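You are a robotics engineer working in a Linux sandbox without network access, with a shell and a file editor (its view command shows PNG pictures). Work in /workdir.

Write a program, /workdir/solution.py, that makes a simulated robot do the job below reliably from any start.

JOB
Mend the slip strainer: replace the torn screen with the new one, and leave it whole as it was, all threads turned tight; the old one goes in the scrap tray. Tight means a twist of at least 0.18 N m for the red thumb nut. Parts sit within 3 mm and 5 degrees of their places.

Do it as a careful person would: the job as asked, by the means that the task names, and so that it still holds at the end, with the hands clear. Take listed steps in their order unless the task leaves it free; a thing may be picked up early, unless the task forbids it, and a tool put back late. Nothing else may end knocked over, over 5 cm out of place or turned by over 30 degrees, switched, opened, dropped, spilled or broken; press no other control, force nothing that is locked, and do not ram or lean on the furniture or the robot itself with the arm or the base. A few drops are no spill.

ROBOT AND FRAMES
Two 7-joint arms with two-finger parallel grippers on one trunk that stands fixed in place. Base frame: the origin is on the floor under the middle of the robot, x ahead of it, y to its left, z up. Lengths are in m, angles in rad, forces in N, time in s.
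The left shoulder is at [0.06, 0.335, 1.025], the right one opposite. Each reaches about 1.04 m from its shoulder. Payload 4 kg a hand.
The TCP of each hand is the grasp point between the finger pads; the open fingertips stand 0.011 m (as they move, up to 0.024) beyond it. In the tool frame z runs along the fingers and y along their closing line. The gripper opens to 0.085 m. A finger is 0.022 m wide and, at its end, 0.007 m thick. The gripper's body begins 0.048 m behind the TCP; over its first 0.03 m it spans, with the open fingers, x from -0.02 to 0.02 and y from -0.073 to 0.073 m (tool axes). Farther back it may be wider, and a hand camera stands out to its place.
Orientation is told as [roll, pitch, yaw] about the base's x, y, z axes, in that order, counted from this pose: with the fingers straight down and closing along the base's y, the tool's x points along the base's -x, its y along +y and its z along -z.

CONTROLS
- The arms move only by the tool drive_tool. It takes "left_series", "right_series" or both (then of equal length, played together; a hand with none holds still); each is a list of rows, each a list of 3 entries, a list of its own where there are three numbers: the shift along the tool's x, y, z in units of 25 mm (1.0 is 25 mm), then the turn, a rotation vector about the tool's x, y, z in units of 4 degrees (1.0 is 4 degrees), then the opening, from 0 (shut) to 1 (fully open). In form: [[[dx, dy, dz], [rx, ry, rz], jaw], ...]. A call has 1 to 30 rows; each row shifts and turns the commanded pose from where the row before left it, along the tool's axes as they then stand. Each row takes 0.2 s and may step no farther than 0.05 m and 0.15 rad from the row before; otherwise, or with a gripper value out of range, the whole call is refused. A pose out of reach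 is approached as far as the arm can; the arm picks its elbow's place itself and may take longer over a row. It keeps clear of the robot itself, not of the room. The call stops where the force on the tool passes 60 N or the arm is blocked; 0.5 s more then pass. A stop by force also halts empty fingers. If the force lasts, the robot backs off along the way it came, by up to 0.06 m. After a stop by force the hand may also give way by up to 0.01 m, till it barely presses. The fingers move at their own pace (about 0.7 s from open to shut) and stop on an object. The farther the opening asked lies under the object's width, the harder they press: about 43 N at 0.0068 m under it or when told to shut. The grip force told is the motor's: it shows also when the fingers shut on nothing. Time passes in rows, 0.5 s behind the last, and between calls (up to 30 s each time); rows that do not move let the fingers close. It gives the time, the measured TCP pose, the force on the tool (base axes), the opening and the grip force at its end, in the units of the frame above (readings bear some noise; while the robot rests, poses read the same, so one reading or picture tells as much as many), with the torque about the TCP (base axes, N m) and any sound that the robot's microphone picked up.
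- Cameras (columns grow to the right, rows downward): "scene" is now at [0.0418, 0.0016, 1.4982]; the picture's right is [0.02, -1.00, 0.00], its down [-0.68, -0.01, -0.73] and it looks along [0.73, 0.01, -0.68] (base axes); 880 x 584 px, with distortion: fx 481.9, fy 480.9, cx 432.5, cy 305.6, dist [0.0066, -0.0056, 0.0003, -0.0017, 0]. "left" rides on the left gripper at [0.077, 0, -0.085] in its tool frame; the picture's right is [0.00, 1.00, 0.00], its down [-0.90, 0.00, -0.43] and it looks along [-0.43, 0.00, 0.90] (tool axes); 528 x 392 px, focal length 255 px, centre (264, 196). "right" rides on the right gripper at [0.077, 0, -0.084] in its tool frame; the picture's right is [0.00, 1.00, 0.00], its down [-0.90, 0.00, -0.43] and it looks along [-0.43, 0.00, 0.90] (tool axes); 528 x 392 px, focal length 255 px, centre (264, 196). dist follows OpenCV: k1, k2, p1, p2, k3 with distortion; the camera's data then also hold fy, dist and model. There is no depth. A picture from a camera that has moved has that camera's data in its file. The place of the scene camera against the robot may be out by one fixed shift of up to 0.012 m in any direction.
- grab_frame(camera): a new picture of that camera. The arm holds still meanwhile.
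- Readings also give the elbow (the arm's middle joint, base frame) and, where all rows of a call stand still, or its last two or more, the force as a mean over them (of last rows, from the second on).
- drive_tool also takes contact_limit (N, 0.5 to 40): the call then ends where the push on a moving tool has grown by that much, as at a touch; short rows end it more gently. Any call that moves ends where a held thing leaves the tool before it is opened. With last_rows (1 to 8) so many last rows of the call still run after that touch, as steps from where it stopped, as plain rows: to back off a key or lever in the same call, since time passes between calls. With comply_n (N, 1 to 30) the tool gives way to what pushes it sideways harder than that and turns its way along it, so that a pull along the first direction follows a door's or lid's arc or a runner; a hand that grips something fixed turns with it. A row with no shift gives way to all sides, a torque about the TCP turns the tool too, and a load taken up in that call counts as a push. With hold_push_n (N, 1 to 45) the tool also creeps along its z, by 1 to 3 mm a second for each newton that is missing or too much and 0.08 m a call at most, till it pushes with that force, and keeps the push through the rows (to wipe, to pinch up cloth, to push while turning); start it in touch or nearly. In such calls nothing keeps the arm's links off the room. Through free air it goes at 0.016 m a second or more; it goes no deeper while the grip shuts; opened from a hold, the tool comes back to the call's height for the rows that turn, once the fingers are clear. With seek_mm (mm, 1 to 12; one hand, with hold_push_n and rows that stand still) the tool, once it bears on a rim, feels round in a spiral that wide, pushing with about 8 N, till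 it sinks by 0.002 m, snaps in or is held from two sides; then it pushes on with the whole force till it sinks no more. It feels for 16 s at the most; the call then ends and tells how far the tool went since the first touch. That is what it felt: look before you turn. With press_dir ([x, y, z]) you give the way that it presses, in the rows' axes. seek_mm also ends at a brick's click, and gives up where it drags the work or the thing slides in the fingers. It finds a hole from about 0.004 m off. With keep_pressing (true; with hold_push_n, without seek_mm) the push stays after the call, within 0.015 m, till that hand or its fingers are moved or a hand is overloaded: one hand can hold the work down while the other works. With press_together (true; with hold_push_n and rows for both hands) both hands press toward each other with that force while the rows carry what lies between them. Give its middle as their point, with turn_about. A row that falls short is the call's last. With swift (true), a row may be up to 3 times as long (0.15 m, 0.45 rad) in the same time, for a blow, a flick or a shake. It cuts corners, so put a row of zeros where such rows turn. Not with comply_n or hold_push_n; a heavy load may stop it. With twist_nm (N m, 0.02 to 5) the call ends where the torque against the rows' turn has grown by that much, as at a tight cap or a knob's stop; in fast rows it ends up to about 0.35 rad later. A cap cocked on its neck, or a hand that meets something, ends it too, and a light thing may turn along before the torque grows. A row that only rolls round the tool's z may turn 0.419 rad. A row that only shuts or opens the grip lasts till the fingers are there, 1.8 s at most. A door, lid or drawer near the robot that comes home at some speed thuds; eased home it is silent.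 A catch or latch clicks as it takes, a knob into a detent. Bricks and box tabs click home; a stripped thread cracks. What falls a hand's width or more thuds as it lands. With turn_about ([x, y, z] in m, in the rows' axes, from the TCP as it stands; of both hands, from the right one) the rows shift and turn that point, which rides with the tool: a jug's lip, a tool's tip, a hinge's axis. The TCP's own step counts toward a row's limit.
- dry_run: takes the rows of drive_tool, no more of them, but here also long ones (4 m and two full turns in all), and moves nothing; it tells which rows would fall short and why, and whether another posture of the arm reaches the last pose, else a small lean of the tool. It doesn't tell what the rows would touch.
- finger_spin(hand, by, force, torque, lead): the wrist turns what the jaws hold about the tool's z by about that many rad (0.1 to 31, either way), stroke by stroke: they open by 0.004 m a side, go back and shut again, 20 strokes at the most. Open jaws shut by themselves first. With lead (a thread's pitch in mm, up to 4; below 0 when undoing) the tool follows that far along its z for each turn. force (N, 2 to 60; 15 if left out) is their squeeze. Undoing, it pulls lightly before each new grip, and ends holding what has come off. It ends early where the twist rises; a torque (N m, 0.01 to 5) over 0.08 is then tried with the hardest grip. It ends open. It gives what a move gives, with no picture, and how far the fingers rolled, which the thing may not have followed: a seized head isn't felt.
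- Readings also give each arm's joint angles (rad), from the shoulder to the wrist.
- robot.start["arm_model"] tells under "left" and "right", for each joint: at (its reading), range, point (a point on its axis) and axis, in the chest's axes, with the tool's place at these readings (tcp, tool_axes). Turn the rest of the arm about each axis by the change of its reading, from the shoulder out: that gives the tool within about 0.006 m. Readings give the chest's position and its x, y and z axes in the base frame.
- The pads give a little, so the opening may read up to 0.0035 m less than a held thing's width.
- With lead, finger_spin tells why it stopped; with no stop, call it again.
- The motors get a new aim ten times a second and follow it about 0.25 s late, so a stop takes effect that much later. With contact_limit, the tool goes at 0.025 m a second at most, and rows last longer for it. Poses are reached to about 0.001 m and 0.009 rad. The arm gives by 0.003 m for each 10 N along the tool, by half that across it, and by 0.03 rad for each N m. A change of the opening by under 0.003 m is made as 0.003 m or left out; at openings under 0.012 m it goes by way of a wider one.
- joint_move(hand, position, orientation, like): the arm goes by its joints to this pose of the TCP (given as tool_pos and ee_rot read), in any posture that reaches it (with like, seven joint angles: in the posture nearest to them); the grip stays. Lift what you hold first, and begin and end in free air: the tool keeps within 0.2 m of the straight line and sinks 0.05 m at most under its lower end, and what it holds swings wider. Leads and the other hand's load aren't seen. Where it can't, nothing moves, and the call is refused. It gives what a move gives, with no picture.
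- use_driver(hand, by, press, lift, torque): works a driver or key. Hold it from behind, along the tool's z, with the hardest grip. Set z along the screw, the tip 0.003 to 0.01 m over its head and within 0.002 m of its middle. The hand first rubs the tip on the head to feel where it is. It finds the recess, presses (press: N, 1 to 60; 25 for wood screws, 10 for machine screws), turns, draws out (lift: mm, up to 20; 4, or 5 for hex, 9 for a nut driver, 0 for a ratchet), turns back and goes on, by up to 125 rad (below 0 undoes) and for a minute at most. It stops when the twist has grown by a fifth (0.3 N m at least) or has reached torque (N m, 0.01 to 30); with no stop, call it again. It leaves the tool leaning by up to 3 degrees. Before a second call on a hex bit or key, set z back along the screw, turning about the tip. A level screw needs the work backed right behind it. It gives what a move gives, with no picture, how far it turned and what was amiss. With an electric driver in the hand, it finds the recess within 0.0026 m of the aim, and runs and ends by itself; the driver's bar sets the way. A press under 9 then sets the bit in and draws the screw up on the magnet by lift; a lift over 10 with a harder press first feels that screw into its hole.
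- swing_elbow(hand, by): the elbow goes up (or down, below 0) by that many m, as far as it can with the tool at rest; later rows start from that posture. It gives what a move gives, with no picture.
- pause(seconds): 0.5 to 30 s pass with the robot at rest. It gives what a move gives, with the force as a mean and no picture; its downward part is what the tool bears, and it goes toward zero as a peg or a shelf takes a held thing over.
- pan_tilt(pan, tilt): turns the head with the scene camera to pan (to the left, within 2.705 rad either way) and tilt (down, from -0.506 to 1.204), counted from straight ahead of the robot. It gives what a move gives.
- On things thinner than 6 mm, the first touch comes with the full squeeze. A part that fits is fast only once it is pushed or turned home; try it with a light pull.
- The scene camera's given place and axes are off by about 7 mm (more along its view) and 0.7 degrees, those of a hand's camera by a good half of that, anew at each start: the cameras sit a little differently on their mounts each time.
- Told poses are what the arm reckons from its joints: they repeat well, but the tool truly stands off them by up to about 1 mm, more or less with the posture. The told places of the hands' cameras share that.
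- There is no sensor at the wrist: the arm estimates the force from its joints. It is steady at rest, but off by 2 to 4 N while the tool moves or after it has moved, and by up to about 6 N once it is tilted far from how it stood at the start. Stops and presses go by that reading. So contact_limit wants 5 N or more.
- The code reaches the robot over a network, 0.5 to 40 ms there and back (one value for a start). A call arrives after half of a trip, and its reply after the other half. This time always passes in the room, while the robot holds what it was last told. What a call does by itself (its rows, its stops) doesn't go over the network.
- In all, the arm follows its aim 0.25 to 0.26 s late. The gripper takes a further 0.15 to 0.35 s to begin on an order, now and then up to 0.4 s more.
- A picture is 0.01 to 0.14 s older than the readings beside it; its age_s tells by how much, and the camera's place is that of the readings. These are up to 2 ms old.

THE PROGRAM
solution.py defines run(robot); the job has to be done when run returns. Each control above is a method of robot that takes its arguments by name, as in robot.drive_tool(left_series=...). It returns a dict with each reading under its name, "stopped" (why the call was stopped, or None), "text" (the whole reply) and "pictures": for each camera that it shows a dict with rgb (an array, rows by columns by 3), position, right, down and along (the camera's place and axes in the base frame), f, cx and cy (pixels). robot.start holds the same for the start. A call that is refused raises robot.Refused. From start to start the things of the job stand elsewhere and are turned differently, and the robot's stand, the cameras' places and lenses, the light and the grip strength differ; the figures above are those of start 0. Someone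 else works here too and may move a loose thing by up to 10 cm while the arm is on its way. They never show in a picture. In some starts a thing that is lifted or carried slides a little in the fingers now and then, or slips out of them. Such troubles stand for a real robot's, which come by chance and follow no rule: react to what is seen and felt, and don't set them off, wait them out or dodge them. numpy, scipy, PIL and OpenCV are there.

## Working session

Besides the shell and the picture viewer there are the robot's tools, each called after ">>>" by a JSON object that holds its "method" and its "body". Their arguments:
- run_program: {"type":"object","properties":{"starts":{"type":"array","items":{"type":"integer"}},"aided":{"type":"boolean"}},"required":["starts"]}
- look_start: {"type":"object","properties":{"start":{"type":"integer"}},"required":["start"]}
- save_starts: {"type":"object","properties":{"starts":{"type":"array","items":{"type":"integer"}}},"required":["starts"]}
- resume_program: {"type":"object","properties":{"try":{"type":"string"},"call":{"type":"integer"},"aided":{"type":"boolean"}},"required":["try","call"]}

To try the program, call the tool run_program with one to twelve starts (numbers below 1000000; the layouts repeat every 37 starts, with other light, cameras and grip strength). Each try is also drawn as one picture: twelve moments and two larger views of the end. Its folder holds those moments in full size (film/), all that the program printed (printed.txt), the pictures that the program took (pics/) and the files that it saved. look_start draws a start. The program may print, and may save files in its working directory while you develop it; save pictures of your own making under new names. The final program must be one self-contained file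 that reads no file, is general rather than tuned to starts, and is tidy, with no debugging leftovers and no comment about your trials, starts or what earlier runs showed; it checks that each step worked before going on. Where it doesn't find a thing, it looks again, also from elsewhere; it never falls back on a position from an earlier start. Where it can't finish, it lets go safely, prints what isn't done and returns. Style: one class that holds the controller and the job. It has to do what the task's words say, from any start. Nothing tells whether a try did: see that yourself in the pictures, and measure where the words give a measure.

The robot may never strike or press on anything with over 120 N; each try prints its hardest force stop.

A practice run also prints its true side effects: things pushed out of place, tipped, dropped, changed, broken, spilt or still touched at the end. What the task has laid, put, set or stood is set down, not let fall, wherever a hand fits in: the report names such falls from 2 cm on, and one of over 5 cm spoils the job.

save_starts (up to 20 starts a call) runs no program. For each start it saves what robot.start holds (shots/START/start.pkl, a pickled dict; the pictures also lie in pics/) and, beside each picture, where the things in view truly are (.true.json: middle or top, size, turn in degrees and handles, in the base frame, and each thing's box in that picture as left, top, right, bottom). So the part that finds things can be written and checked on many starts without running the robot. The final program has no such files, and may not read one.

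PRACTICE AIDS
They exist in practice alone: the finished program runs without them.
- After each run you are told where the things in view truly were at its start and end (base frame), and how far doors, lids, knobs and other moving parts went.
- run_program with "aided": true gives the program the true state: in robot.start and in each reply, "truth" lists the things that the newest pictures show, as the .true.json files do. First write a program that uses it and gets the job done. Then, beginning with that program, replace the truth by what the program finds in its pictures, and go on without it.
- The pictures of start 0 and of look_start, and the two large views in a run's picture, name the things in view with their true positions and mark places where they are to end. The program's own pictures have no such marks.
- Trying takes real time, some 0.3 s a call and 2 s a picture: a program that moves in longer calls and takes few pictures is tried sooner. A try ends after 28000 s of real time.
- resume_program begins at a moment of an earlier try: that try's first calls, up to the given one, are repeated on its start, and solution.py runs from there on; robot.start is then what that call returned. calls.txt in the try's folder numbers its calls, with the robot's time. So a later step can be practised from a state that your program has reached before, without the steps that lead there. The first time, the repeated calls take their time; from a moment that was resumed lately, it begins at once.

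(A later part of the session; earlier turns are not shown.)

View /workdir/w/a.png

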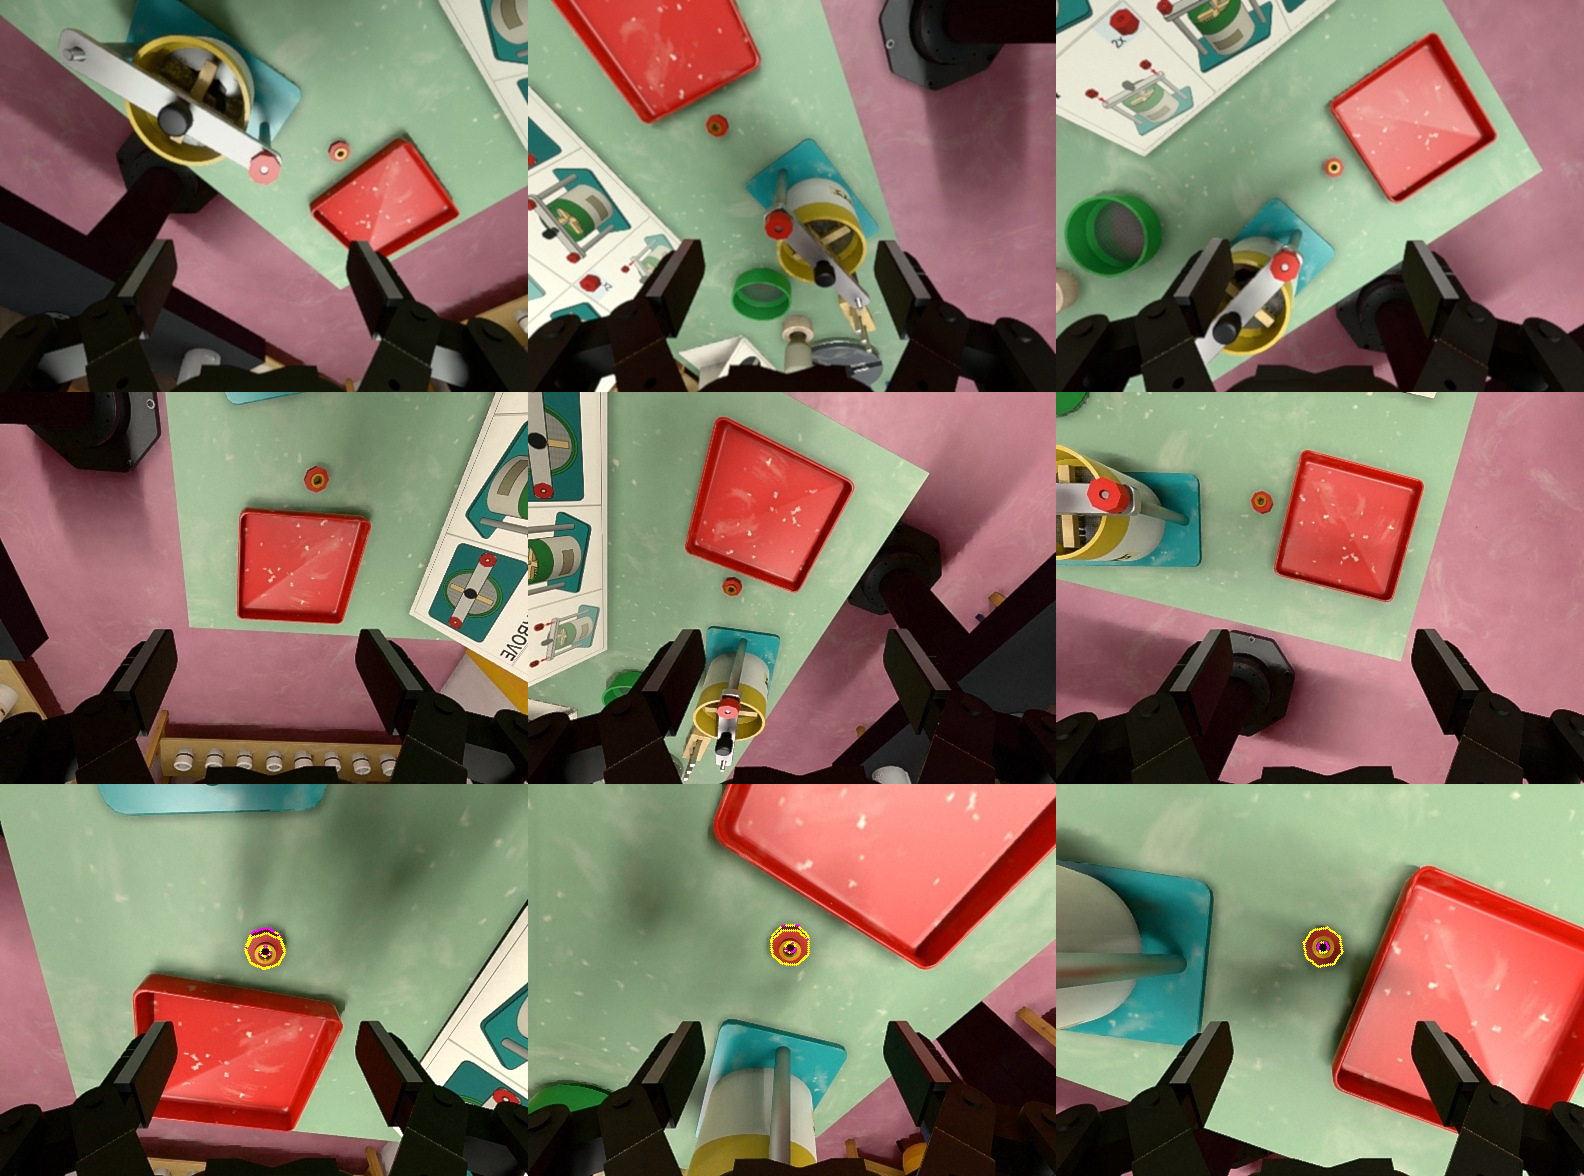

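```bash
cd /workdir && wc -l w/main.py && sed -n 1,420p w/main.py
```

```text
1405 w/main.py
"""Mends the slip strainer: thumb nuts and brush bridge off, torn screen into the scrap tray, new screen in,
bridge and nuts back on. Parts are found by fitting their outlines to the camera pictures; every grasp is
planned against the arms' reach and a height map of the table, and every step is checked by eye or by feel."""
from itertools import pairwise
from types import SimpleNamespace as Record

import cv2
import numpy as np
from scipy.spatial import cKDTree
from scipy.spatial.transform import Rotation

# The robot
SIDES = {'left': 1, 'right': -1}
FINGERS_DOWN = np.diag([-1.0, 1.0, -1.0, 1.0])
FULL_OPENING = 0.085
UPPER_ARM, FOREARM, WRIST_TO_TCP = 0.42, 0.3143, 0.3095
EASY_REACH, FULL_REACH = 0.70, 0.731
STEEPEST_HAND = 1.0
MOUNT_SIGMA = {'left': [0.003, 0.003, 0.008, 0.007, 0.007, 0.007], 'right': [0.003, 0.003, 0.008, 0.007, 0.007, 0.007],
               'scene': [0.009, 0.009, 0.014, 0.013, 0.013, 0.013]}

# The table and its map
TABLE = 0.74
TABLE_CHROMA = np.array([-0.24, -0.17])
CELL = 0.005
CELLS = np.stack(np.meshgrid(np.arange(0.3, 1.15, CELL), np.arange(-0.65, 0.75, CELL), indexing='ij'), -1)
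LOWEST_STRANGER, TALLEST_STRANGER = 0.06, 0.28
FREE_AIR = TABLE + 0.41

# The strainer; heights count from the table
STUD_SPAN = 0.085
SCREEN_SEAT, BRIDGE_SEAT, NUT_SEAT, NUT_LEAD_IN = 0.087, 0.128, 0.136, 0.007
TRAY_FLOOR = 0.004
THREAD_PITCH_MM = 1.25
RUNNING_TORQUE, TIGHTENING_TORQUE, LOOSENING_TORQUE = 0.08, 0.4, 0.6

UP = np.array([0.0, 0.0, 1.0])
HOPELESS = 30.0
MOST_STEPS = 36


# Geometry

def frame(place=(0, 0, 0), yaw=0.0, pitch=0.0, roll=0.0):
    pose = np.eye(4)
    pose[:3, :3] = Rotation.from_euler('xyz', [roll, pitch, yaw]).as_matrix()
    pose[:3, 3] = place
    return pose


def apply(pose, points):
    return np.asarray(points) @ pose[:3, :3].T + pose[:3, 3]


def shifted(pose, shift):
    new = pose.copy()
    new[:3, 3] += shift
    return new


def at_height(pose, z):
    return shifted(pose, (z - pose[2, 3]) * UP)


def nudged(pose, step, axes=np.eye(3)):
    """The pose shifted by step[:3] and turned about its own origin by step[3:], in the given axes."""
    new = shifted(pose, axes @ step[:3])
    new[:3, :3] = Rotation.from_rotvec(axes @ step[3:]).as_matrix() @ pose[:3, :3]
    return new


def distance(first, second):
    return np.linalg.norm(first[:3, 3] - second[:3, 3])


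def turn(first, second):
    return np.arccos(np.clip((np.trace(first[:3, :3].T @ second[:3, :3]) - 1) / 2, -1, 1))


def lean(pose):
    return np.arccos(np.clip(pose[2, 2], -1, 1))


def heading(pose):
    return np.arctan2(pose[1, 0] - pose[0, 1], pose[0, 0] + pose[1, 1])


def wrap(angle):
    return (angle + np.pi) % (2 * np.pi) - np.pi


def twin_nearest(pose, other, symmetry):
    """Of the poses that look alike, turned about their own z by multiples of symmetry, the one nearest the other."""
    angle = heading(np.linalg.inv(pose) @ other)
    return pose @ frame(yaw=round(angle / symmetry) * symmetry if symmetry else angle)


def ramp(value, zero, one):
    return np.clip((value - zero) / (one - zero), 0, 1)


def steps(limit, step):
    return np.arange(-round(limit / step), round(limit / step) + 1) * step


def circle(radius, z, sides=48, x=0.0, phase=0.0):
    angle = np.arange(sides) * 2 * np.pi / sides + phase
    return np.c_[x + radius * np.cos(angle), radius * np.sin(angle), np.full(sides, z)]


def rectangle(length, width, corner, z):
    arc = circle(corner, z, 24, phase=np.pi / 24)
    return arc + np.sign(arc) * [length / 2 - corner, width / 2 - corner, 0]


def prism(outline, bottom):
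    return np.vstack([outline, outline * [1, 1, 0] + bottom * UP])


def block(*sections):
    """The corners of a solid between two level rectangles, each given as (x from, x to, y from, y to, z)."""
    return np.array([(x, y, z) for x0, x1, y0, y1, z in sections for x in (x0, x1) for y in (y0, y1)])


# The arm and the gripper

def shoulder(hand):
    return np.array([0.06, 0.335 * SIDES[hand], 1.025])


def azimuth(hand, place):
    return np.arctan2(*(np.asarray(place) - shoulder(hand))[1::-1])


def hand_pose(place, yaw, pitch=0.0, roll=0.0):
    """The fingers pointing down at that yaw, then swung about the hand's level axes."""
    return frame(place, yaw) @ nudged(np.eye(4), [0, 0, 0, roll, pitch, 0]) @ FINGERS_DOWN


def backed(tool, gap, up=UP):
    """The hand pose drawn back by gap, as nearly along up as the open fingers allow."""
    way = up - tool[:3, 1] * (up @ tool[:3, 1])
    return shifted(tool, gap * way / np.linalg.norm(way))


def waiting_pose(hand):
    return hand_pose([0.33, 0.47 * SIDES[hand], 1.1], 1.2 * SIDES[hand])


def wrist_offset(hand, tool):
    return tool[:3, 3] - WRIST_TO_TCP * tool[:3, 2] - shoulder(hand)


def wrist_bend(hand, tool):
    """How far the hand is bent down from the forearm, with the elbow up; a straight wrist jams the arm."""
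    offset = wrist_offset(hand, tool)
    span, outward = np.linalg.norm(offset), offset * [1, 1, 0] / np.linalg.norm(offset[:2])
    fold = np.arccos(np.clip((span ** 2 + FOREARM ** 2 - UPPER_ARM ** 2) / (2 * span * FOREARM), -1, 1))
    slope = np.arcsin(offset[2] / span) - fold
    return slope - np.arctan2(tool[2, 2], tool[:3, 2] @ outward)


def middle_yaw(hand, place):
    """The hand's yaw over that place with the last joint in the middle of its range."""
    return azimuth(hand, place) + SIDES[hand] * (np.pi - 0.3)


def hand_angles(tool, near_yaw):
    """Yaw, pitch and roll of a hand pose, the yaw within half a turn of near_yaw."""
    yaw = near_yaw + wrap(heading(tool @ FINGERS_DOWN) - near_yaw)
    roll, pitch, _ = Rotation.from_matrix((frame(yaw=-yaw) @ tool @ FINGERS_DOWN)[:3, :3]).as_rotvec()
    return np.array([yaw, pitch, roll])


def within_reach(hand, tool, reach=FULL_REACH):
    """The pose, drawn level toward the shoulder as far as the arm needs."""
    offset = wrist_offset(hand, tool)
    allowed = np.sqrt(max(reach ** 2 - offset[2] ** 2, 0.01))
    return shifted(tool, offset * [1, 1, 0] * min(allowed / np.linalg.norm(offset[:2]) - 1, 0))


def finger_tip(width):
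    """How far the fingertips stand beyond the TCP at this opening."""
    return np.sqrt(0.0568 ** 2 - (width / 2 - 0.0054) ** 2) - 0.0325


def finger_solids(width):
    """The fingers, their links and the palm at this opening, in the tool frame."""
    half, tip = width / 2, finger_tip(width)
    finger = [block((-0.011, 0.011, half, half + 0.008, tip), (-0.011, 0.011, half, half + 0.008, tip - 0.038)),
              block((-0.011, 0.011, half + 0.004, half + 0.013, tip - 0.018),
                    (-0.014, 0.014, half + 0.002, half + 0.027, tip - 0.047)),
              block((-0.02, 0.02, half + 0.001, half + 0.013, tip - 0.045), (-0.02, 0.02, 0.007, 0.02, -0.085)),
              block((-0.014, 0.014, half + 0.012, half + 0.03, tip - 0.044), (-0.014, 0.014, 0.045, 0.073, -0.092))]
    palm = block((-0.038, 0.038, -0.045, 0.045, -0.08), (-0.038, 0.038, -0.045, 0.045, -0.085))
    return finger + [solid * [1, -1, 1] for solid in finger] + [palm]


def gripper_points(width):
    """Points throughout the gripper, its camera and the wrist, in the tool frame."""
    camera = block((0.05, 0.105, -0.025, 0.025, -0.072), (0.04, 0.115, -0.025, 0.025, -0.125))
    wrist = block((-0.045, 0.045, -0.045, 0.045, -0.13), (-0.045, 0.075, -0.05, 0.05, -0.22))
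    mix = np.array([[1, 0], [2 / 3, 1 / 3], [1 / 3, 2 / 3], [0, 1]])
    return np.vstack([np.kron(mix, np.kron(mix, mix)) @ solid for solid in finger_solids(width) + [camera, wrist]])


# The parts. Features are outlines to look for: the silhouette of a 'solid' or what shows through a 'hole', with the
# colour on its inner side (None for any edge). Marks are points that have a colour or, with a negative weight, lie
# just beside it. Sites are places to pinch.

def feature(kind, colour, *loops, facing=0):
    """An outline; with facing 1 or -1 it shows only from above or from below."""
    return Record(kind=kind, colour=colour, loops=loops, facing=facing)


def site(pose, depth, swing, cost=0.0):
    """The pads close along the pose's y and reach depth past its origin, coming from within swing of its z."""
    return Record(pose=pose, depth=depth, swing=swing, cost=cost)


def make_part(name, features, solids, foot=0.0, symmetry=np.pi, marks=(), least=(0.14, 0.7), **handling):
    """A part; a fit counts only with at least that share of its outlines seen and that agreement."""
    return Record(name=name, features=features, solids=solids, foot=foot, symmetry=symmetry, marks=marks,
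                  least=least, pose=None, seat=None, **handling)


def grasps(part, up):
    """The costs and tool poses, in the part's frame, of all its grasps by a hand that comes from about that side."""
    for place in part.sites:
        x, _, z = up @ place.pose[:3, :3]
        level = np.arctan2(x, z)
        for pitch in part.pitches:
            if abs(level + pitch) < place.swing:
                reach = (place.depth - 0.011 * abs(np.sin(pitch))) / np.cos(pitch)
                yield place.cost, place.pose @ frame(pitch=level + pitch) @ FINGERS_DOWN @ frame((reach - 0.0235) * UP)


def second_grasp(part, first):
    """The cost and tool pose of the best grasp from the part's top while another hand holds it at the first."""
    holder, taker = cKDTree(apply(first, gripper_points(part.width[1]))), gripper_points(part.opening)
    return min(((cost + lean(grasp @ FINGERS_DOWN) + 1000 * max(0.012 - holder.query(apply(grasp, taker))[0].min(), 0),
                 grasp) for cost, grasp in grasps(part, UP)), key=lambda choice: choice[0])


def body_points(part):
    corners = np.vstack([solid[::max(len(solid) // 16, 1)] for solid in part.solids])
    return np.vstack([corners * [k, k, 1] for k in (1, 0.75, 0.5, 0.25)])


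def make_stand():
    plate = rectangle(0.2088, 0.1291, 0.0129, 0.0067)
    posts = [prism(circle(0.008, 0.142, 8, x), 0) for x in (-STUD_SPAN, STUD_SPAN)]
    return make_part('strainer stand', [feature('solid', 'teal', prism(plate, 0))],
                     [prism(plate, 0), prism(circle(0.0575, 0.075, 16), 0)] + posts)


def make_tray():
    rim = rectangle(0.168, 0.168, 0.0092, 0.0274)
    wall = block((0.08, 0.084, -0.084, 0.084, 0), (0.08, 0.084, -0.084, 0.084, 0.028))
    return make_part('scrap tray', [feature('solid', 'red', rim, rectangle(0.16, 0.16, 0.0092, 0))],
                     [prism(rim * [1, 1, 0.15], 0)] + [apply(frame(yaw=k * np.pi / 2), wall) for k in range(4)],
                     symmetry=np.pi / 2)


def make_screen(name, colour):
    outer, inner = circle(0.0575, 0.02), circle(0.0533, 0.02)
    features = [feature('solid', colour, prism(outer, -0.0113), circle(0.0512, -0.02)),
                feature('hole', colour, inner, circle(0.0488, -0.016), facing=1),
                feature('solid', None, outer), feature('solid', 'darker', inner, facing=1)]
    marks = [(colour, prism(circle(0.0555, 0.017, 16), -0.009), 1.0), (colour, circle(0.068, 0.02, 16), -0.5)]
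    sites = [site(frame(yaw=k * np.pi / 12) @ frame([0.0554, 0, 0.02], yaw), 0.024, 0.9)
             for k in range(24) for yaw in (-np.pi / 2, np.pi / 2)]
    wall = block((0.053, 0.056, -0.015, 0.015, 0.02), (0.053, 0.056, -0.015, 0.015, -0.011))
    solids = [prism(circle(0.0512, -0.016, 16), -0.02)] + [apply(frame(yaw=k * np.pi / 6), wall) for k in range(12)]
    return make_part(name, features, solids, foot=0.02, symmetry=0.0, marks=marks, sites=sites,
                     pitches=(0.0, 0.3, 0.45, 0.6, 0.8), width=(0.002, 0.009), opening=0.022, lift=0.09, hover=0.038,
                     entry=0.018)


def make_bridge():
    bar = rectangle(0.198, 0.0268, 0.0084, 0)
    knob = np.vstack([prism(circle(0.0124, 0.0226, 24), 0.009), circle(0.0104, 0.0246, 24)])
    arm, brush = (block((-0.0055, 0.0055, -0.0437, 0.0437, -0.0392), (-0.0055, 0.0055, -0.0437, 0.0437, z))
                  for z in (-0.0472, -0.056))
    features = [feature('solid', 'grey', prism(bar, -0.002)), feature('solid', 'black', knob),
                feature('solid', 'wood', arm), feature('solid', 'wood', arm[:, [1, 0, 2]], facing=-1)]
    for x in (-STUD_SPAN, STUD_SPAN):
        features += [feature('hole', 'grey', circle(0.0053, 0, 16, x), circle(0.0053, -0.002, 16, x)),
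                     feature('solid', None, circle(0.0053, 0, 16, x))]
    strip = np.array([(x, y, -0.002) for x in steps(0.092, 0.023) for y in (-0.009, 0.009) if x])
    cross = np.vstack([circle(radius, -0.043, 4) for radius in (0.024, 0.039)])
    marks = [('grey', strip, 1.0), ('grey', strip * [1, 2.4, 1], -0.7), ('wood', cross, 0.6),
             ('black', circle(0.007, 0.017, 4), 0.4), ('black', circle(0.022, 0.017, 4), -0.3)]
    halves = [frame(yaw=yaw) for yaw in (0, np.pi)]
    sites = [site(frame(-0.003 * UP) @ half, 0.021, 1.1) for half in halves]
    sites += [site(end @ frame([0, 0.031, -0.046], np.pi / 2, 0.75 * np.pi) @ half, 0.009, 1.2)
              for end in halves for half in halves]
    return make_part('brush bridge', features, [prism(bar, -0.006), knob, brush, brush[:, [1, 0, 2]]], foot=0.056,
                     marks=marks, sites=sites, pitches=(-0.3, 0.0, 0.25, 0.45, 0.6), width=(0.005, 0.034),
                     opening=0.047, lift=0.085, hover=0.06, entry=0.034)


def make_nut(name):
    top = circle(0.0148, 0.008, 8)
    features = [feature('solid', 'red', prism(top, -0.0026)), feature('solid', None, top, facing=1),
                feature('solid', 'darker', circle(0.00415, 0.008, 8), facing=1),
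                feature('solid', 'yellow', prism(circle(0.008, -0.0026, 16), -0.008), facing=-1),
                feature('solid', 'darker', circle(0.00415, -0.008, 8), facing=-1)]
    marks = [('red', prism(circle(0.012, 0.006, 8), -0.001), 1.0), ('red', circle(0.021, 0.003, 8), -0.7),
             ('yellow', circle(0.006, -0.007, 4), 0.15)]
    sites = [site(frame(yaw=k * np.pi / 12), 0.006, 2 * np.pi, 3.0 * (k % 3 > 0)) for k in range(24)]
    return make_part(name, features, [prism(top, -0.008)], foot=0.008, symmetry=np.pi / 4, marks=marks,
                     least=(0.33, 0.89), sites=sites, pitches=(-0.4, 0.0, 0.3, 0.55, 0.8), width=(0.022, 0.034),
                     opening=0.045, lift=0.02, hover=0.03, entry=0.013, tight=False)


def assembly(stand, parts):
    """The stand with these parts on their seats, as one thing to look for."""
    features = stand.features + [feature(item.kind, item.colour, *[apply(part.seat, loop) for loop in item.loops])
                                 for part in parts for item in part.features[:1]]
    return make_part('strainer', features, stand.solids)


# Pictures

def colour_maps(rgb):
    """For each material, how much each pixel looks like it. The table serves as the white balance."""
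    image = cv2.GaussianBlur(rgb.astype(np.float32), (0, 0), 0.7)
    log = np.log(image + 8)
    chroma = np.dstack([log[..., 0] - log[..., 1], log[..., 2] - log[..., 1]])
    light = image.max(axis=2)
    cast, level = np.array([0.0, -0.03]), 160.0
    for radius in (0.16, 0.1, 0.06):
        table = (np.linalg.norm(chroma - TABLE_CHROMA - cast, axis=2) < radius) & (light > 70)
        if table.sum() > 2000:
            cast, level = np.median(chroma[table], axis=0) - TABLE_CHROMA, float(np.median(light[table]))
    a, b = np.moveaxis(chroma - cast.astype(np.float32), 2, 0)
    hue, strength, lit = np.degrees(np.arctan2(b, a)), np.hypot(a, b), ramp(light, 15, 30)
    vivid = ramp(strength - 0.2 * ramp(light / level, 0.9, 0.45), 0.33, 0.45)

    def near(middle, spread):
        return ramp(np.abs((hue - middle + 180) % 360 - 180), spread + 8, spread) * lit

    return {'red': near(-14, 20) * ramp(strength, 0.3, 0.6),
            'green': near(-150, 13) * vivid,
            'yellow': near(-84, 12) * ramp(strength, 0.25, 0.55),
            'wood': near(-74, 14) * ramp(strength, 0.15, 0.28) * ramp(strength, 1.0, 0.7),
            'teal': near(176, 14) * ramp(strength, 0.12, 0.25),
            'grey': ramp(np.maximum(strength * 0.7, -a - 0.7 * b - 0.03), 0.22, 0.12),
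            'black': ramp(light, 70, 40),
            'darker': -1.5 * np.log(image.sum(axis=2) + 20),
            'table': near(-140, 18) * ramp(-a, 0.12, 0.18) * (1 - vivid)}


def make_view(picture, mount, fingers=()):
    """A picture with its camera's pose, its colour maps and a mask of what the fingers leave clear."""
    given = np.eye(4)
    given[:3] = np.c_[picture['right'], picture['down'], picture['along'], picture['position']]
    view = Record(pose=given @ mount, image=picture['rgb'].astype(np.float32), maps=colour_maps(picture['rgb']),
                  focal=np.array([picture['f'], picture.get('fy', picture['f'])]), dist=picture.get('dist'),
                  centre=np.array([picture['cx'], picture['cy']]) - 0.5)
    clear = np.ones(view.image.shape[:2], np.uint8)
    for corners in fingers:
        cv2.fillConvexPoly(clear, cv2.convexHull(project(view, corners).astype(np.int32)), 0)
    view.clear = cv2.erode(clear, np.ones((5, 5), np.uint8), borderValue=0).astype(np.float32)
    return view


def project(view, points, camera=None):
    camera = view.pose if camera is None else camera
    local = (points - camera[:3, 3]) @ camera[:3, :3]
    plane = np.clip(local[..., :2] / np.maximum(local[..., 2:], 0.005), -8, 8)
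    if view.dist is not None:
        k1, k2, p1, p2 = view.dist[:4]
        x, y = np.moveaxis(np.clip(plane, -1.3, 1.3), -1, 0)
        r2 = x * x + y * y
        plane = plane + np.stack([x * r2 * (k1 + k2 * r2) + 2 * p1 * x * y + p2 * (r2 + 2 * x * x),
                                  y * r2 * (k1 + k2 * r2) + 2 * p2 * x * y + p1 * (r2 + 2 * y * y)], -1)
    return plane * view.focal + view.centre


def sample(layer, pixels):
    grid = pixels.astype(np.float32).reshape(len(pixels), -1, 2)
    return cv2.remap(layer, grid, None, cv2.INTER_LINEAR).reshape(pixels.shape[:-1] + layer.shape[2:])


def silhouette(view, pose, corners):
    """Points along the silhouette of a convex solid, in its own frame, and their outward normals in the picture."""
    pixels = project(view, apply(pose, corners))
    first = cv2.convexHull(pixels.astype(np.float32), returnPoints=False).ravel()
    second = np.roll(first, -1)
    sides = pixels[second] - pixels[first]
    lengths = np.linalg.norm(sides, axis=1) + 1e-9
    ends = np.cumsum(lengths)
    count = int(np.clip(ends[-1] / 2, 16, 300))
    along = (np.arange(count) + 0.5) * ends[-1] / count
    side = np.searchsorted(ends, along)
    rest = ((ends[side] - along) / lengths[side])[:, None]
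    points = corners[first[side]] * rest + corners[second[side]] * (1 - rest)
    return points, sides[side][:, ::-1] * [1, -1] / lengths[side, None]


def outline(view, pose, item):
    """Points along a feature's outline and their normals, which point away from the material."""
    if item.facing * (pose[:3, 2] @ (view.pose - pose)[:3, 3]) < 0:
        return (), ()
    if item.kind == 'solid':
        return silhouette(view, pose, np.vstack(item.loops))
    points, normals = [], []
    for loop, other in (item.loops, item.loops[::-1]):
        rim, outward = silhouette(view, pose, loop)
        window = project(view, apply(pose, other)).astype(np.float32)
        shows = [cv2.pointPolygonTest(window, tuple(pixel), False) > 0 for pixel in project(view, apply(pose, rim))]
        points.append(rim[shows])
        normals.append(-outward[shows])
    return np.vstack(points), np.vstack(normals)


def find_edges(view, pixels, normals, colour, span):
    """Along each normal, the offset of the likeliest edge of that colour within span pixels, and its weight."""
```

```bash
cd /workdir && sed -n 420,900p w/main.py
```

```text
    """Along each normal, the offset of the likeliest edge of that colour within span pixels, and its weight."""
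    offsets = np.arange(-span - 3, span + 3.1, 0.5)
    line = pixels[:, None] + offsets[:, None] * normals[:, None]
    sideways = normals[:, None, ::-1] * [1, -1]
    profile = sum(sample(view.image, line + k * sideways) for k in (-1, 0, 1)) / 3

    def at(values, shift):
        return values[:, 6 + shift:len(offsets) - 6 + shift]

    slope = np.linalg.norm(profile[:, 2:] - profile[:, :-2], axis=2)
    before, here, after = (at(slope, k) for k in (-2, -1, 0))
    contrast = np.linalg.norm(at(profile, 3) - at(profile, -3), axis=2) / (np.linalg.norm(at(profile, 0), axis=2) + 60)
    weight = (here >= before) * (here > after) * ramp(contrast, 0.04, 0.14) * ramp(here, 3, 8)
    weight = weight * at(sample(view.clear, line), 0)
    if colour:
        evidence = sample(view.maps[colour], line)
        weight = weight * ramp(at(evidence, -3) + at(evidence, -5) - at(evidence, 3) - at(evidence, 5), 0.2, 1.2)
    sharpest = here / (cv2.dilate(here, np.ones((1, 11), np.uint8)) + 1e-6)
    row = np.arange(len(pixels))
    best = np.argmax(weight * sharpest * np.exp(-0.7 * (offsets[6:-6] / span) ** 2), axis=1)
    before, here, after = before[row, best], here[row, best], after[row, best]
    fraction = np.clip((after - before) / np.maximum(2 * (2 * here - before - after), 1e-6), -0.5, 0.5)
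    return offsets[6 + best] + 0.5 * fraction, weight[row, best]


def guess(part, pose, sigma, axes=np.eye(3)):
    """A pose to be refined; sigma bounds its three shifts and three turns in the given axes."""
    return Record(part=part, pose=pose, sigma=np.array(sigma, float), axes=axes)


def match_edges(views, guesses, poses, span):
    """Pairs the outline points that each view shows with edges in its picture."""
    matches = []
    for v, view in enumerate(views):
        for g, (item, pose) in enumerate(zip(guesses, poses)):
            for line in item.part.features:
                points, normals = outline(view, pose, line)
                if len(points) and (line.colour or span <= 4):
                    pixels = project(view, apply(pose, points))
                    shows = sample(view.clear, pixels) > 0.9
                    if shows.any():
                        points, normals, pixels = points[shows], normals[shows], pixels[shows]
                        offset, weight = find_edges(view, pixels, normals, line.colour, span)
                        matches.append(Record(view=v, guess=g, points=points, normals=normals, weight=weight,
                                              edge=pixels + offset[:, None] * normals))
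    return matches


def fit(views, guesses, spans=(8, 5, 3, 2, 2), mount_sigma=(0,) * 6):
    """Moves the guesses, and with mount_sigma the camera on its mount, until the outlines lie on the pictures'
    edges. Rates each guess and returns the camera's correction."""
    sigma = np.concatenate([item.sigma for item in guesses] + [mount_sigma])
    free = np.flatnonzero(sigma)
    starts, cameras = [item.pose for item in guesses], [view.pose for view in views]
    x = np.zeros(len(sigma))

    def placed(values):
        moves = values.reshape(-1, 6)
        correction = nudged(np.eye(4), moves[-1])
        return ([nudged(start, move, item.axes) for start, move, item in zip(starts, moves, guesses)],
                [camera @ correction for camera in cameras])

    def misses(values):
        poses, eyes = placed(values)
        return np.concatenate([((project(views[m.view], apply(poses[m.guess], m.points), eyes[m.view]) - m.edge)
                                * m.normals).sum(axis=1) for m in matches])

    for span in spans:
        matches = match_edges(views, guesses, placed(x)[0], span)
        if not matches:
            break
        weights = np.concatenate([m.weight for m in matches])
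        base, miss = x.copy(), misses(x)
        jacobian = np.stack([(misses(x + 1e-5 * np.eye(len(x))[k]) - miss) / 1e-5 * sigma[k] for k in free], axis=1)
        for scale in np.geomspace(span, max(span / 6, 0.4), 8):
            left = miss + jacobian @ ((x - base)[free] / sigma[free])
            trust = 0.3 * weights / (1 + (left / scale) ** 2) ** 2 / max(scale, 1)
            normal = jacobian.T @ (jacobian * trust[:, None]) + np.eye(len(free))
            x[free] -= sigma[free] * np.linalg.solve(normal, jacobian.T @ (trust * left) + x[free] / sigma[free])
        for view, eye in zip(views, placed(x)[1]):
            view.pose = eye
    for item, pose in zip(guesses, placed(x)[0]):
        item.pose = twin_nearest(pose, item.pose, item.part.symmetry)
        rate(views, item)
    return nudged(np.eye(4), x[-6:])


def rate(views, item):
    """Sets how well the pictures bear a guess out. Hidden stretches of outline count neither for nor against it."""
    found = denied = total = 0.0
    for view in views:
        for line in item.part.features:
            points, normals = outline(view, item.pose, line)
            if not len(points):
                continue
            pixels = project(view, apply(item.pose, points))
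            hit, any_edge = (weight * (np.abs(offset) < 1.3) for offset, weight in
                             (find_edges(view, pixels, normals, colour, 2) for colour in (line.colour, None)))
            found, total = found + hit.sum(), total + len(points)
            if line.colour not in (None, 'darker'):
                against = np.maximum(sample(view.maps['table'], pixels - 2.5 * normals),
                                     0.5 * (1 - any_edge) * sample(view.maps[line.colour], pixels + 2.5 * normals))
                denied += ((1 - hit) * against * sample(view.clear, pixels)).sum()
    item.seen, item.agreement = found / max(total, 1), found / (found + denied + 1)
    item.merit = item.seen * item.agreement ** 2
    item.good = found > 14 and item.seen > item.part.least[0] and item.agreement > item.part.least[1]


def scan(view, part, poses, shifts, step, count=4):
    """The few best of all these poses, each moved by each shift, by the colours on either side of their outlines."""
    peaks = []
    for pose in poses:
        score = np.zeros(len(shifts))
        lines = [line for line in part.features if line.colour not in (None, 'darker')]
        outlines = [outline(view, pose, line) for line in lines]
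        thin = max(sum(len(points) for points, _ in outlines) // 70, 1)
        for line, (points, normals) in zip(lines, outlines):
            if len(points):
                points, across = apply(pose, points[::thin]), step * normals[::thin] @ view.pose[:3, :2].T
                for block_start in range(0, len(shifts), 5000):
                    batch = slice(block_start, block_start + 5000)
                    inner, outer = (project(view, shifts[batch, None] + points + k * across) for k in (-1, 1))
                    contrast = sample(view.maps[line.colour], inner) - sample(view.maps[line.colour], outer)
                    score[batch] += (contrast * sample(view.clear, inner) * sample(view.clear, outer)).sum(axis=1)
        score *= thin / max(sum(len(points) for points, _ in outlines), 1)
        for _ in range(count):
            best = np.argmax(score)
            peaks.append((score[best], shifted(pose, shifts[best])))
            score[np.linalg.norm(shifts - shifts[best], axis=1) < 0.02] = -1
    chosen = []
    for score, pose in sorted(peaks, key=lambda peak: -peak[0]):
        if score > 0.08 and len(chosen) < count and all(distance(pose, other) > 0.015 or turn(pose, other) > 0.2
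                                                        for other in chosen):
            chosen.append(pose)
    return chosen


def tumble(views, part, middle, extent):
    """The likeliest poses of a part that lies any way up within the extent around the middle, best first.
    Random poses climb toward the part's colours in all views at once."""
    random, corners = np.random.default_rng(0), body_points(part)[::3]
    turns = Rotation.random(20000, random_state=random)
    places = middle + random.uniform(-extent, extent, (len(turns), 3)) * [1, 1, 0.6]
    for scale in np.geomspace(1, 0.1, 12):
        axes = turns.as_matrix()
        places[:, 2] = np.maximum(places[:, 2], TABLE - (axes[:, 2] @ corners.T).min(axis=1))
        score = np.zeros(len(places))
        for colour, points, weight in part.marks:
            placed = places[:, None] + points @ axes.transpose(0, 2, 1)
            for view in views:
                blur = 0.008 * scale * view.focal[0] / np.linalg.norm(view.pose[:3, 3] - middle)
                layer = cv2.GaussianBlur(view.maps[colour] * view.clear, (0, 0), blur)
                score += weight * sample(layer, project(view, placed)).mean(axis=1)
        order = np.argsort(-score)
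        niches = np.round(np.c_[places / 0.025, axes[:, :, 2] / 0.6][order])
        best = order[np.sort(np.unique(niches, axis=0, return_index=True)[1])[:150]]
        poses = [np.vstack([np.c_[axes[k], places[k]], [0, 0, 0, 1]]) for k in best]
        parents = np.repeat(best, 40)
        noise = scale * random.normal(size=(len(parents), 6)) * np.tile(np.linspace(0, 1, 40), len(best))[:, None]
        places, turns = places[parents] + 0.015 * noise[:, :3], turns[parents] * Rotation.from_rotvec(0.6 * noise[:, 3:])
    return poses


def best_fit(views, guesses, spans):
    """The best borne out of these rival guesses, or None. The first one wins a close contest."""
    for item in guesses:
        fit(views, [item], spans)
    best = max(guesses, key=lambda item: item.merit * (1.15 if item is guesses[0] else 1), default=None)
    return best if best and best.good else None


def cell_of(points):
    index = np.round((points[..., :2] - CELLS[0, 0]) / CELL).astype(int)
    return tuple(np.moveaxis(np.clip(index, 0, np.array(CELLS.shape[:2]) - 1), -1, 0))


def footprint(corners):
    mask = np.zeros(CELLS.shape[:2], np.uint8)
    cv2.fillConvexPoly(mask, cv2.convexHull(np.stack(cell_of(corners)[::-1], axis=1).astype(np.int32)), 1)
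    return mask


def widened(layer, radius):
    size = 2 * round(radius / CELL) + 1
    return cv2.dilate(layer, cv2.getStructuringElement(cv2.MORPH_ELLIPSE, (size, size)))


class StrainerRepair:
    """The controller and the job. InterruptedError ends one step, RuntimeError the whole job."""

    def __init__(self, robot):
        self.robot = robot
        self.state = dict(robot.start)
        self.opening = {hand: FULL_OPENING for hand in SIDES}
        self.mounts = {camera: np.eye(4) for camera in MOUNT_SIGMA}
        self.hand = None
        self.load, self.hold = None, None
        self.tried = []
        self.ceiling = np.full(CELLS.shape[:2], TALLEST_STRANGER, np.float32)
        self.stand, self.tray, self.bridge = make_stand(), make_tray(), make_bridge()
        self.torn, self.new = make_screen('torn screen', 'yellow'), make_screen('new screen', 'green')
        self.nuts = [make_nut('first thumb nut'), make_nut('second thumb nut')]
        self.parts = [self.stand, self.tray, self.bridge, self.torn, self.new] + self.nuts
        self.torn.seat = self.new.seat = frame(SCREEN_SEAT * UP)
        self.bridge.seat = frame(BRIDGE_SEAT * UP)
        for nut, x in zip(self.nuts, (-STUD_SPAN, STUD_SPAN)):
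            nut.seat = frame([x, 0, NUT_SEAT])
        self.mounted = [self.torn, self.bridge] + self.nuts

    # The job

    def run(self):
        try:
            self.survey()
            for _ in range(2):
                self.work()
                self.inspect()
                if not self.undone():
                    print('The strainer is mended and the torn screen lies in the scrap tray.')
                    break
            else:
                raise RuntimeError('the parts do not stay in their places')
        except (RuntimeError, InterruptedError, self.robot.Refused) as trouble:
            print(f'Stopped: {trouble}. Not done: {"; ".join(self.undone() or ["the final check"])}.')
        self.withdraw()

    def undone(self):
        """The parts of the job that are still open, in words."""
        scrapped = self.torn not in self.mounted and self.has_arrived(self.torn, 'tray')
        fitted = self.new in self.mounted
        checks = [('torn screen into the scrap tray', scrapped), ('new screen into the strainer', fitted),
                  ('brush bridge back on', fitted and self.bridge in self.mounted)]
        return [task for task, done in checks + [(f'{nut.name} tight', nut.tight) for nut in self.nuts] if not done]

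    def work(self):
        """Takes step after step until none is left. After a mishap the part is first looked for anew."""
        lost = None
        for _ in range(MOST_STEPS):
            try:
                if lost:
                    self.find(lost)
                step, lost = self.next_step(), None
                if step is None:
                    return
                self.advance(*step)
            except InterruptedError as trouble:
                print(f'Trying again: {trouble}.')
                lost = lost or (None if self.load else step[0])
        raise RuntimeError('too many steps have failed')

    def next_step(self):
        """The part that is due as things stand, and whether it goes to its 'seat', the 'tray' or the 'table'.
        The strainer is opened, topmost part first, while the torn screen or a fallen nut is in it."""
        if self.load:
            return self.load, 'table'
        fallen_in = any(np.linalg.norm((nut.pose - self.stand.pose)[:2, 3]) < 0.05 for nut in self.nuts)
        covers = [part for part in self.nuts + [self.bridge] if not self.has_arrived(part, 'table')]
        if covers and (fallen_in or self.torn in self.mounted):
            return max(covers, key=lambda part: part.pose[2, 3]), 'table'
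        if not self.has_arrived(self.torn, 'tray'):
            return self.torn, 'tray'
        for part in [self.new, self.bridge] + self.nuts[::-1]:
            if part not in self.mounted or (part in self.nuts and not part.tight):
                return part, 'seat'
        return None

    def advance(self, part, destination):
        """Takes one step with a part toward its destination. A nut that binds on its way down comes off again."""
        if part in self.nuts and part in self.mounted:
            if destination == 'seat' and self.run_down(part):
                part.tight = self.tighten(part)
                return
            self.unscrew(part)
            destination = 'table'
        elif part is not self.load:
            destination = self.pick(part, destination)
        if self.place(part, destination) == 'seat' and self.has_arrived(part, 'seat'):
            self.mounted.append(part)

    def survey(self):
        """Finds the parts, calibrates the three cameras on the strainer and maps the table."""
        for hand in SIDES:
            self.use(hand)
        self.park()
        strainer = assembly(self.stand, self.mounted)
        for pan, tilt in ((0.08, 0.82), (-0.3, 0.82), (0.45, 0.82), (0.08, 0.6)):
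            self.call('pan_tilt', pan=pan, tilt=tilt)
            overview = self.look('scene')
            if found := self.search([overview], strainer, frame([0.68, 0.05, TABLE]), (0.24, 0.45)):
                break
        else:
            raise RuntimeError('the strainer is nowhere to be seen')
        self.move_stand(found.pose)
        views = [view for hand in SIDES for view in self.calibrate(hand, strainer)]
        self.align(overview)
        for view in views + [overview]:
            self.chart(view)
        for part in (self.tray, self.new):
            if found := self.search([overview], part, frame([0.7, 0, TABLE + part.foot]), (0.26, 0.55)):
                part.pose = found.pose
            else:
                self.find(part)
        for part in self.parts:
            self.ceiling[widened(footprint(apply(part.pose, np.vstack(part.solids))), 0.015) > 0] = 0

    def inspect(self):
        """Looks the tray and the finished strainer over."""
        for part in [self.torn, self.tray] + self.mounted:
            if not self.look_at(part):
                self.find(part)
        for part in self.mounted:
            if distance(part.pose, self.stand.pose @ part.seat) > 0.004:
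                raise RuntimeError(f'the {part.name} is not in its place')

    def withdraw(self):
        """Sets down whatever is still held, on a bare spot or else where it is, and takes the hand away."""
        def let_go():
            self.move(at_height(self.tool(), TABLE), pace=0.005, contact_limit=6)
            self.release(self.load)

        for action in (lambda: self.load and self.place(self.load, 'table'), lambda: self.load and let_go(), self.park):
            try:
                action()
            except (RuntimeError, InterruptedError, self.robot.Refused) as trouble:
                print(f'While withdrawing: {trouble}.')

    # Threads

    def unscrew(self, nut):
        """Spins the nut up its stud until it comes off in the fingers."""
        nut.tight = False
        for _ in range(6):
            self.straddle(nut)
            if 'come off' in self.spin(-1, 30, LOOSENING_TORQUE)[0]:
                self.grip(0.0)
                self.take_over(nut, FINGERS_DOWN @ frame(-0.019 * UP))
                return
        raise InterruptedError(f'the {nut.name} does not come off')

    def run_down(self, nut):
        """Spins the nut down lightly until it binds. Returns whether it then lies on the bridge."""
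        bound = False
        for _ in range(7):
            self.straddle(nut)
            if bound:
                return nut.pose[2, 3] < TABLE + NUT_SEAT + 0.002
            bound = 'twist' in self.spin(1, 25, RUNNING_TORQUE)[0]
        return False

    def tighten(self, nut):
        """Turns the nut on until a fresh grip meets the tightening torque at once. Returns whether it did."""
        for turns in range(5):
            stop, rolled = self.spin(1, 25, TIGHTENING_TORQUE)
            self.straddle(nut)
            if turns and 'torque asked' in stop and rolled < 1.0:
                return nut.pose[2, 3] < TABLE + NUT_SEAT + 0.002
        return False

    def spinning_pose(self, nut):
        """The hand upright over the nut's stud, its fingertips just short of the nut's underside."""
        seat = apply(self.stand.pose, nut.seat[:3, 3])
        place = np.array([*(seat[:2] + nut.pose[:2, 3]) / 2, np.clip(nut.pose[2, 3], seat[2], seat[2] + 0.01) + 0.018])
        return hand_pose(place, middle_yaw(self.hand, place))

    def straddle(self, nut):
        """Centres the open fingers of the nearer hand on a nut that is on its stud, with the wrist unwound."""
        for _ in range(5):
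            self.use(self.nearer_hand(nut.pose[:3, 3], 0.01))
            goal = self.spinning_pose(nut)
            around = distance(goal, self.tool()) < 0.008
            if around:
                self.opening[self.hand] = nut.opening
                self.move(goal, unwind=True)
            else:
                self.travel(shifted(goal, nut.hover * UP), nut.opening)
            self.sight_on_stud(nut)
            if distance(goal, self.spinning_pose(nut)) < (0.006 if around else 0.02):
                goal = self.spinning_pose(nut)
                self.move(at_height(goal, self.tool()[2, 3]), exact=True)
                self.lower(goal)
                if around:
                    return
        raise InterruptedError(f'the {nut.name} does not stay where it was seen')

    def sight_on_stud(self, nut):
        """Measures where the stand is and how high the nut stands on its stud."""
        view = self.look()
        self.track_stand([view])
        seat = self.stand.pose @ nut.seat
        found = best_fit([view], [guess(nut, seat @ frame(z * UP, yaw), [0.0007, 0.0007, 0.004, 0, 0, 0.3])
                                  for z in (0.001, 0.006) for yaw in steps(np.pi / 12, np.pi / 12)], (6, 4, 3, 2))
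        if not found:
            raise InterruptedError(f'the {nut.name} is not on its stud')
        nut.pose = found.pose

    def spin(self, sense, force, torque):
        """One run of strokes on a nut; returns why it stopped and how far the fingers rolled."""
        reply = self.call('finger_spin', hand=self.hand, by=31 * sense, force=force, torque=torque,
                          lead=THREAD_PITCH_MM * sense)
        self.opening[self.hand] = self.width()
        rolled = reply['text'].partition('fingers rolled:')[2].split()
        return reply['stopped'] or '', abs(float(rolled[0])) if rolled else 0.0

    # Picking and placing

    def has_arrived(self, part, destination):
        if destination == 'table':
            return abs(part.pose[2, 3] - TABLE - part.foot) < 0.003 and lean(part.pose) < 0.1
        if destination == 'tray':
            return np.abs(apply(np.linalg.inv(self.tray.pose), part.pose[:3, 3])).max() < 0.035
        seat = self.seat(part)
        askew = abs(wrap(2 * (heading(part.pose) - heading(seat)))) / 2 if part is self.bridge else 0
        slack = 0.1 if part in self.nuts else 0.04
        return distance(part.pose, seat) < 0.003 and lean(part.pose) < slack and askew < 0.04

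    def pick(self, part, destination):
        """Grasps a part so that it can go on to its destination, else to the table. Returns which of the two."""
        for _ in range(5):
            plan = self.plan(part, destination) or self.plan(part, 'table') or self.plan_handover(part)
            if not plan:
                raise InterruptedError(f'no hand can take the {part.name} where it lies')
            self.use(plan.hand)
            if self.close_in(part, plan.grasp):
                self.grip(0.0)
                self.take_over(part, np.linalg.inv(self.tool()) @ part.pose)
                return plan.destination
        raise InterruptedError(f'the {part.name} does not stay where it was seen')

    def grips(self, part):
        return part.width[0] < self.width() < part.width[1]

    def take_over(self, part, hold):
        """Makes the part the hand's load, provided that the fingers have shut on it."""
        if not self.grips(part):
            self.release(part)
            raise InterruptedError(f'the fingers missed the {part.name}')
        if part in self.mounted:
            self.mounted.remove(part)
        self.load, self.hold, self.tried = part, hold, []

    def release(self, part):
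        self.load = None
        self.grip(part.opening)
        self.move(backed(self.tool(), part.hover), pace=0.01)

    def close_in(self, part, grasp):
        """Comes down to the grasp in stages, looking at each. False if the part turns out to lie elsewhere."""
        planned = part.pose
        self.tried.append(planned @ grasp)
        self.travel(backed(planned @ grasp, part.hover + 0.06), part.opening)
        for height in (part.hover, 0.0, None):
            before = part.pose
            if not self.track(part, self.look()):
                raise InterruptedError(f'the {part.name} is not where it was')
            if distance(part.pose, planned) > 0.02 or turn(part.pose, planned) > 0.45:
                return False
            if height is None:
                return distance(part.pose, before) < 0.004
            self.move(backed(part.pose @ grasp, part.hover), pace=0.015, exact=True)
            if not height:
                self.lower(part.pose @ grasp)

    def place(self, part, destination):
        """Carries the held part to its destination, or to the table if it can't go there as it is held,
        sets it down by touch and looks where it has ended up. Returns where it went."""
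        self.move(shifted(self.tool(), min(part.entry + 0.005, part.lift) * UP), pace=0.006)
        self.watch_load()
        for attempt in range(6):
            goal = self.choose_goal(part, destination) if attempt < 3 else None
            if goal is None:
                destination, goal = 'table', self.choose_goal(part, 'table')
            if goal is None:
                self.hand_over(part)
            elif self.set_down(part, destination, goal):
                break
        else:
            raise RuntimeError(f'the {part.name} cannot be set down')
        self.release(part)
        view = self.look()
        if destination == 'seat':
            self.track_stand([view])
```

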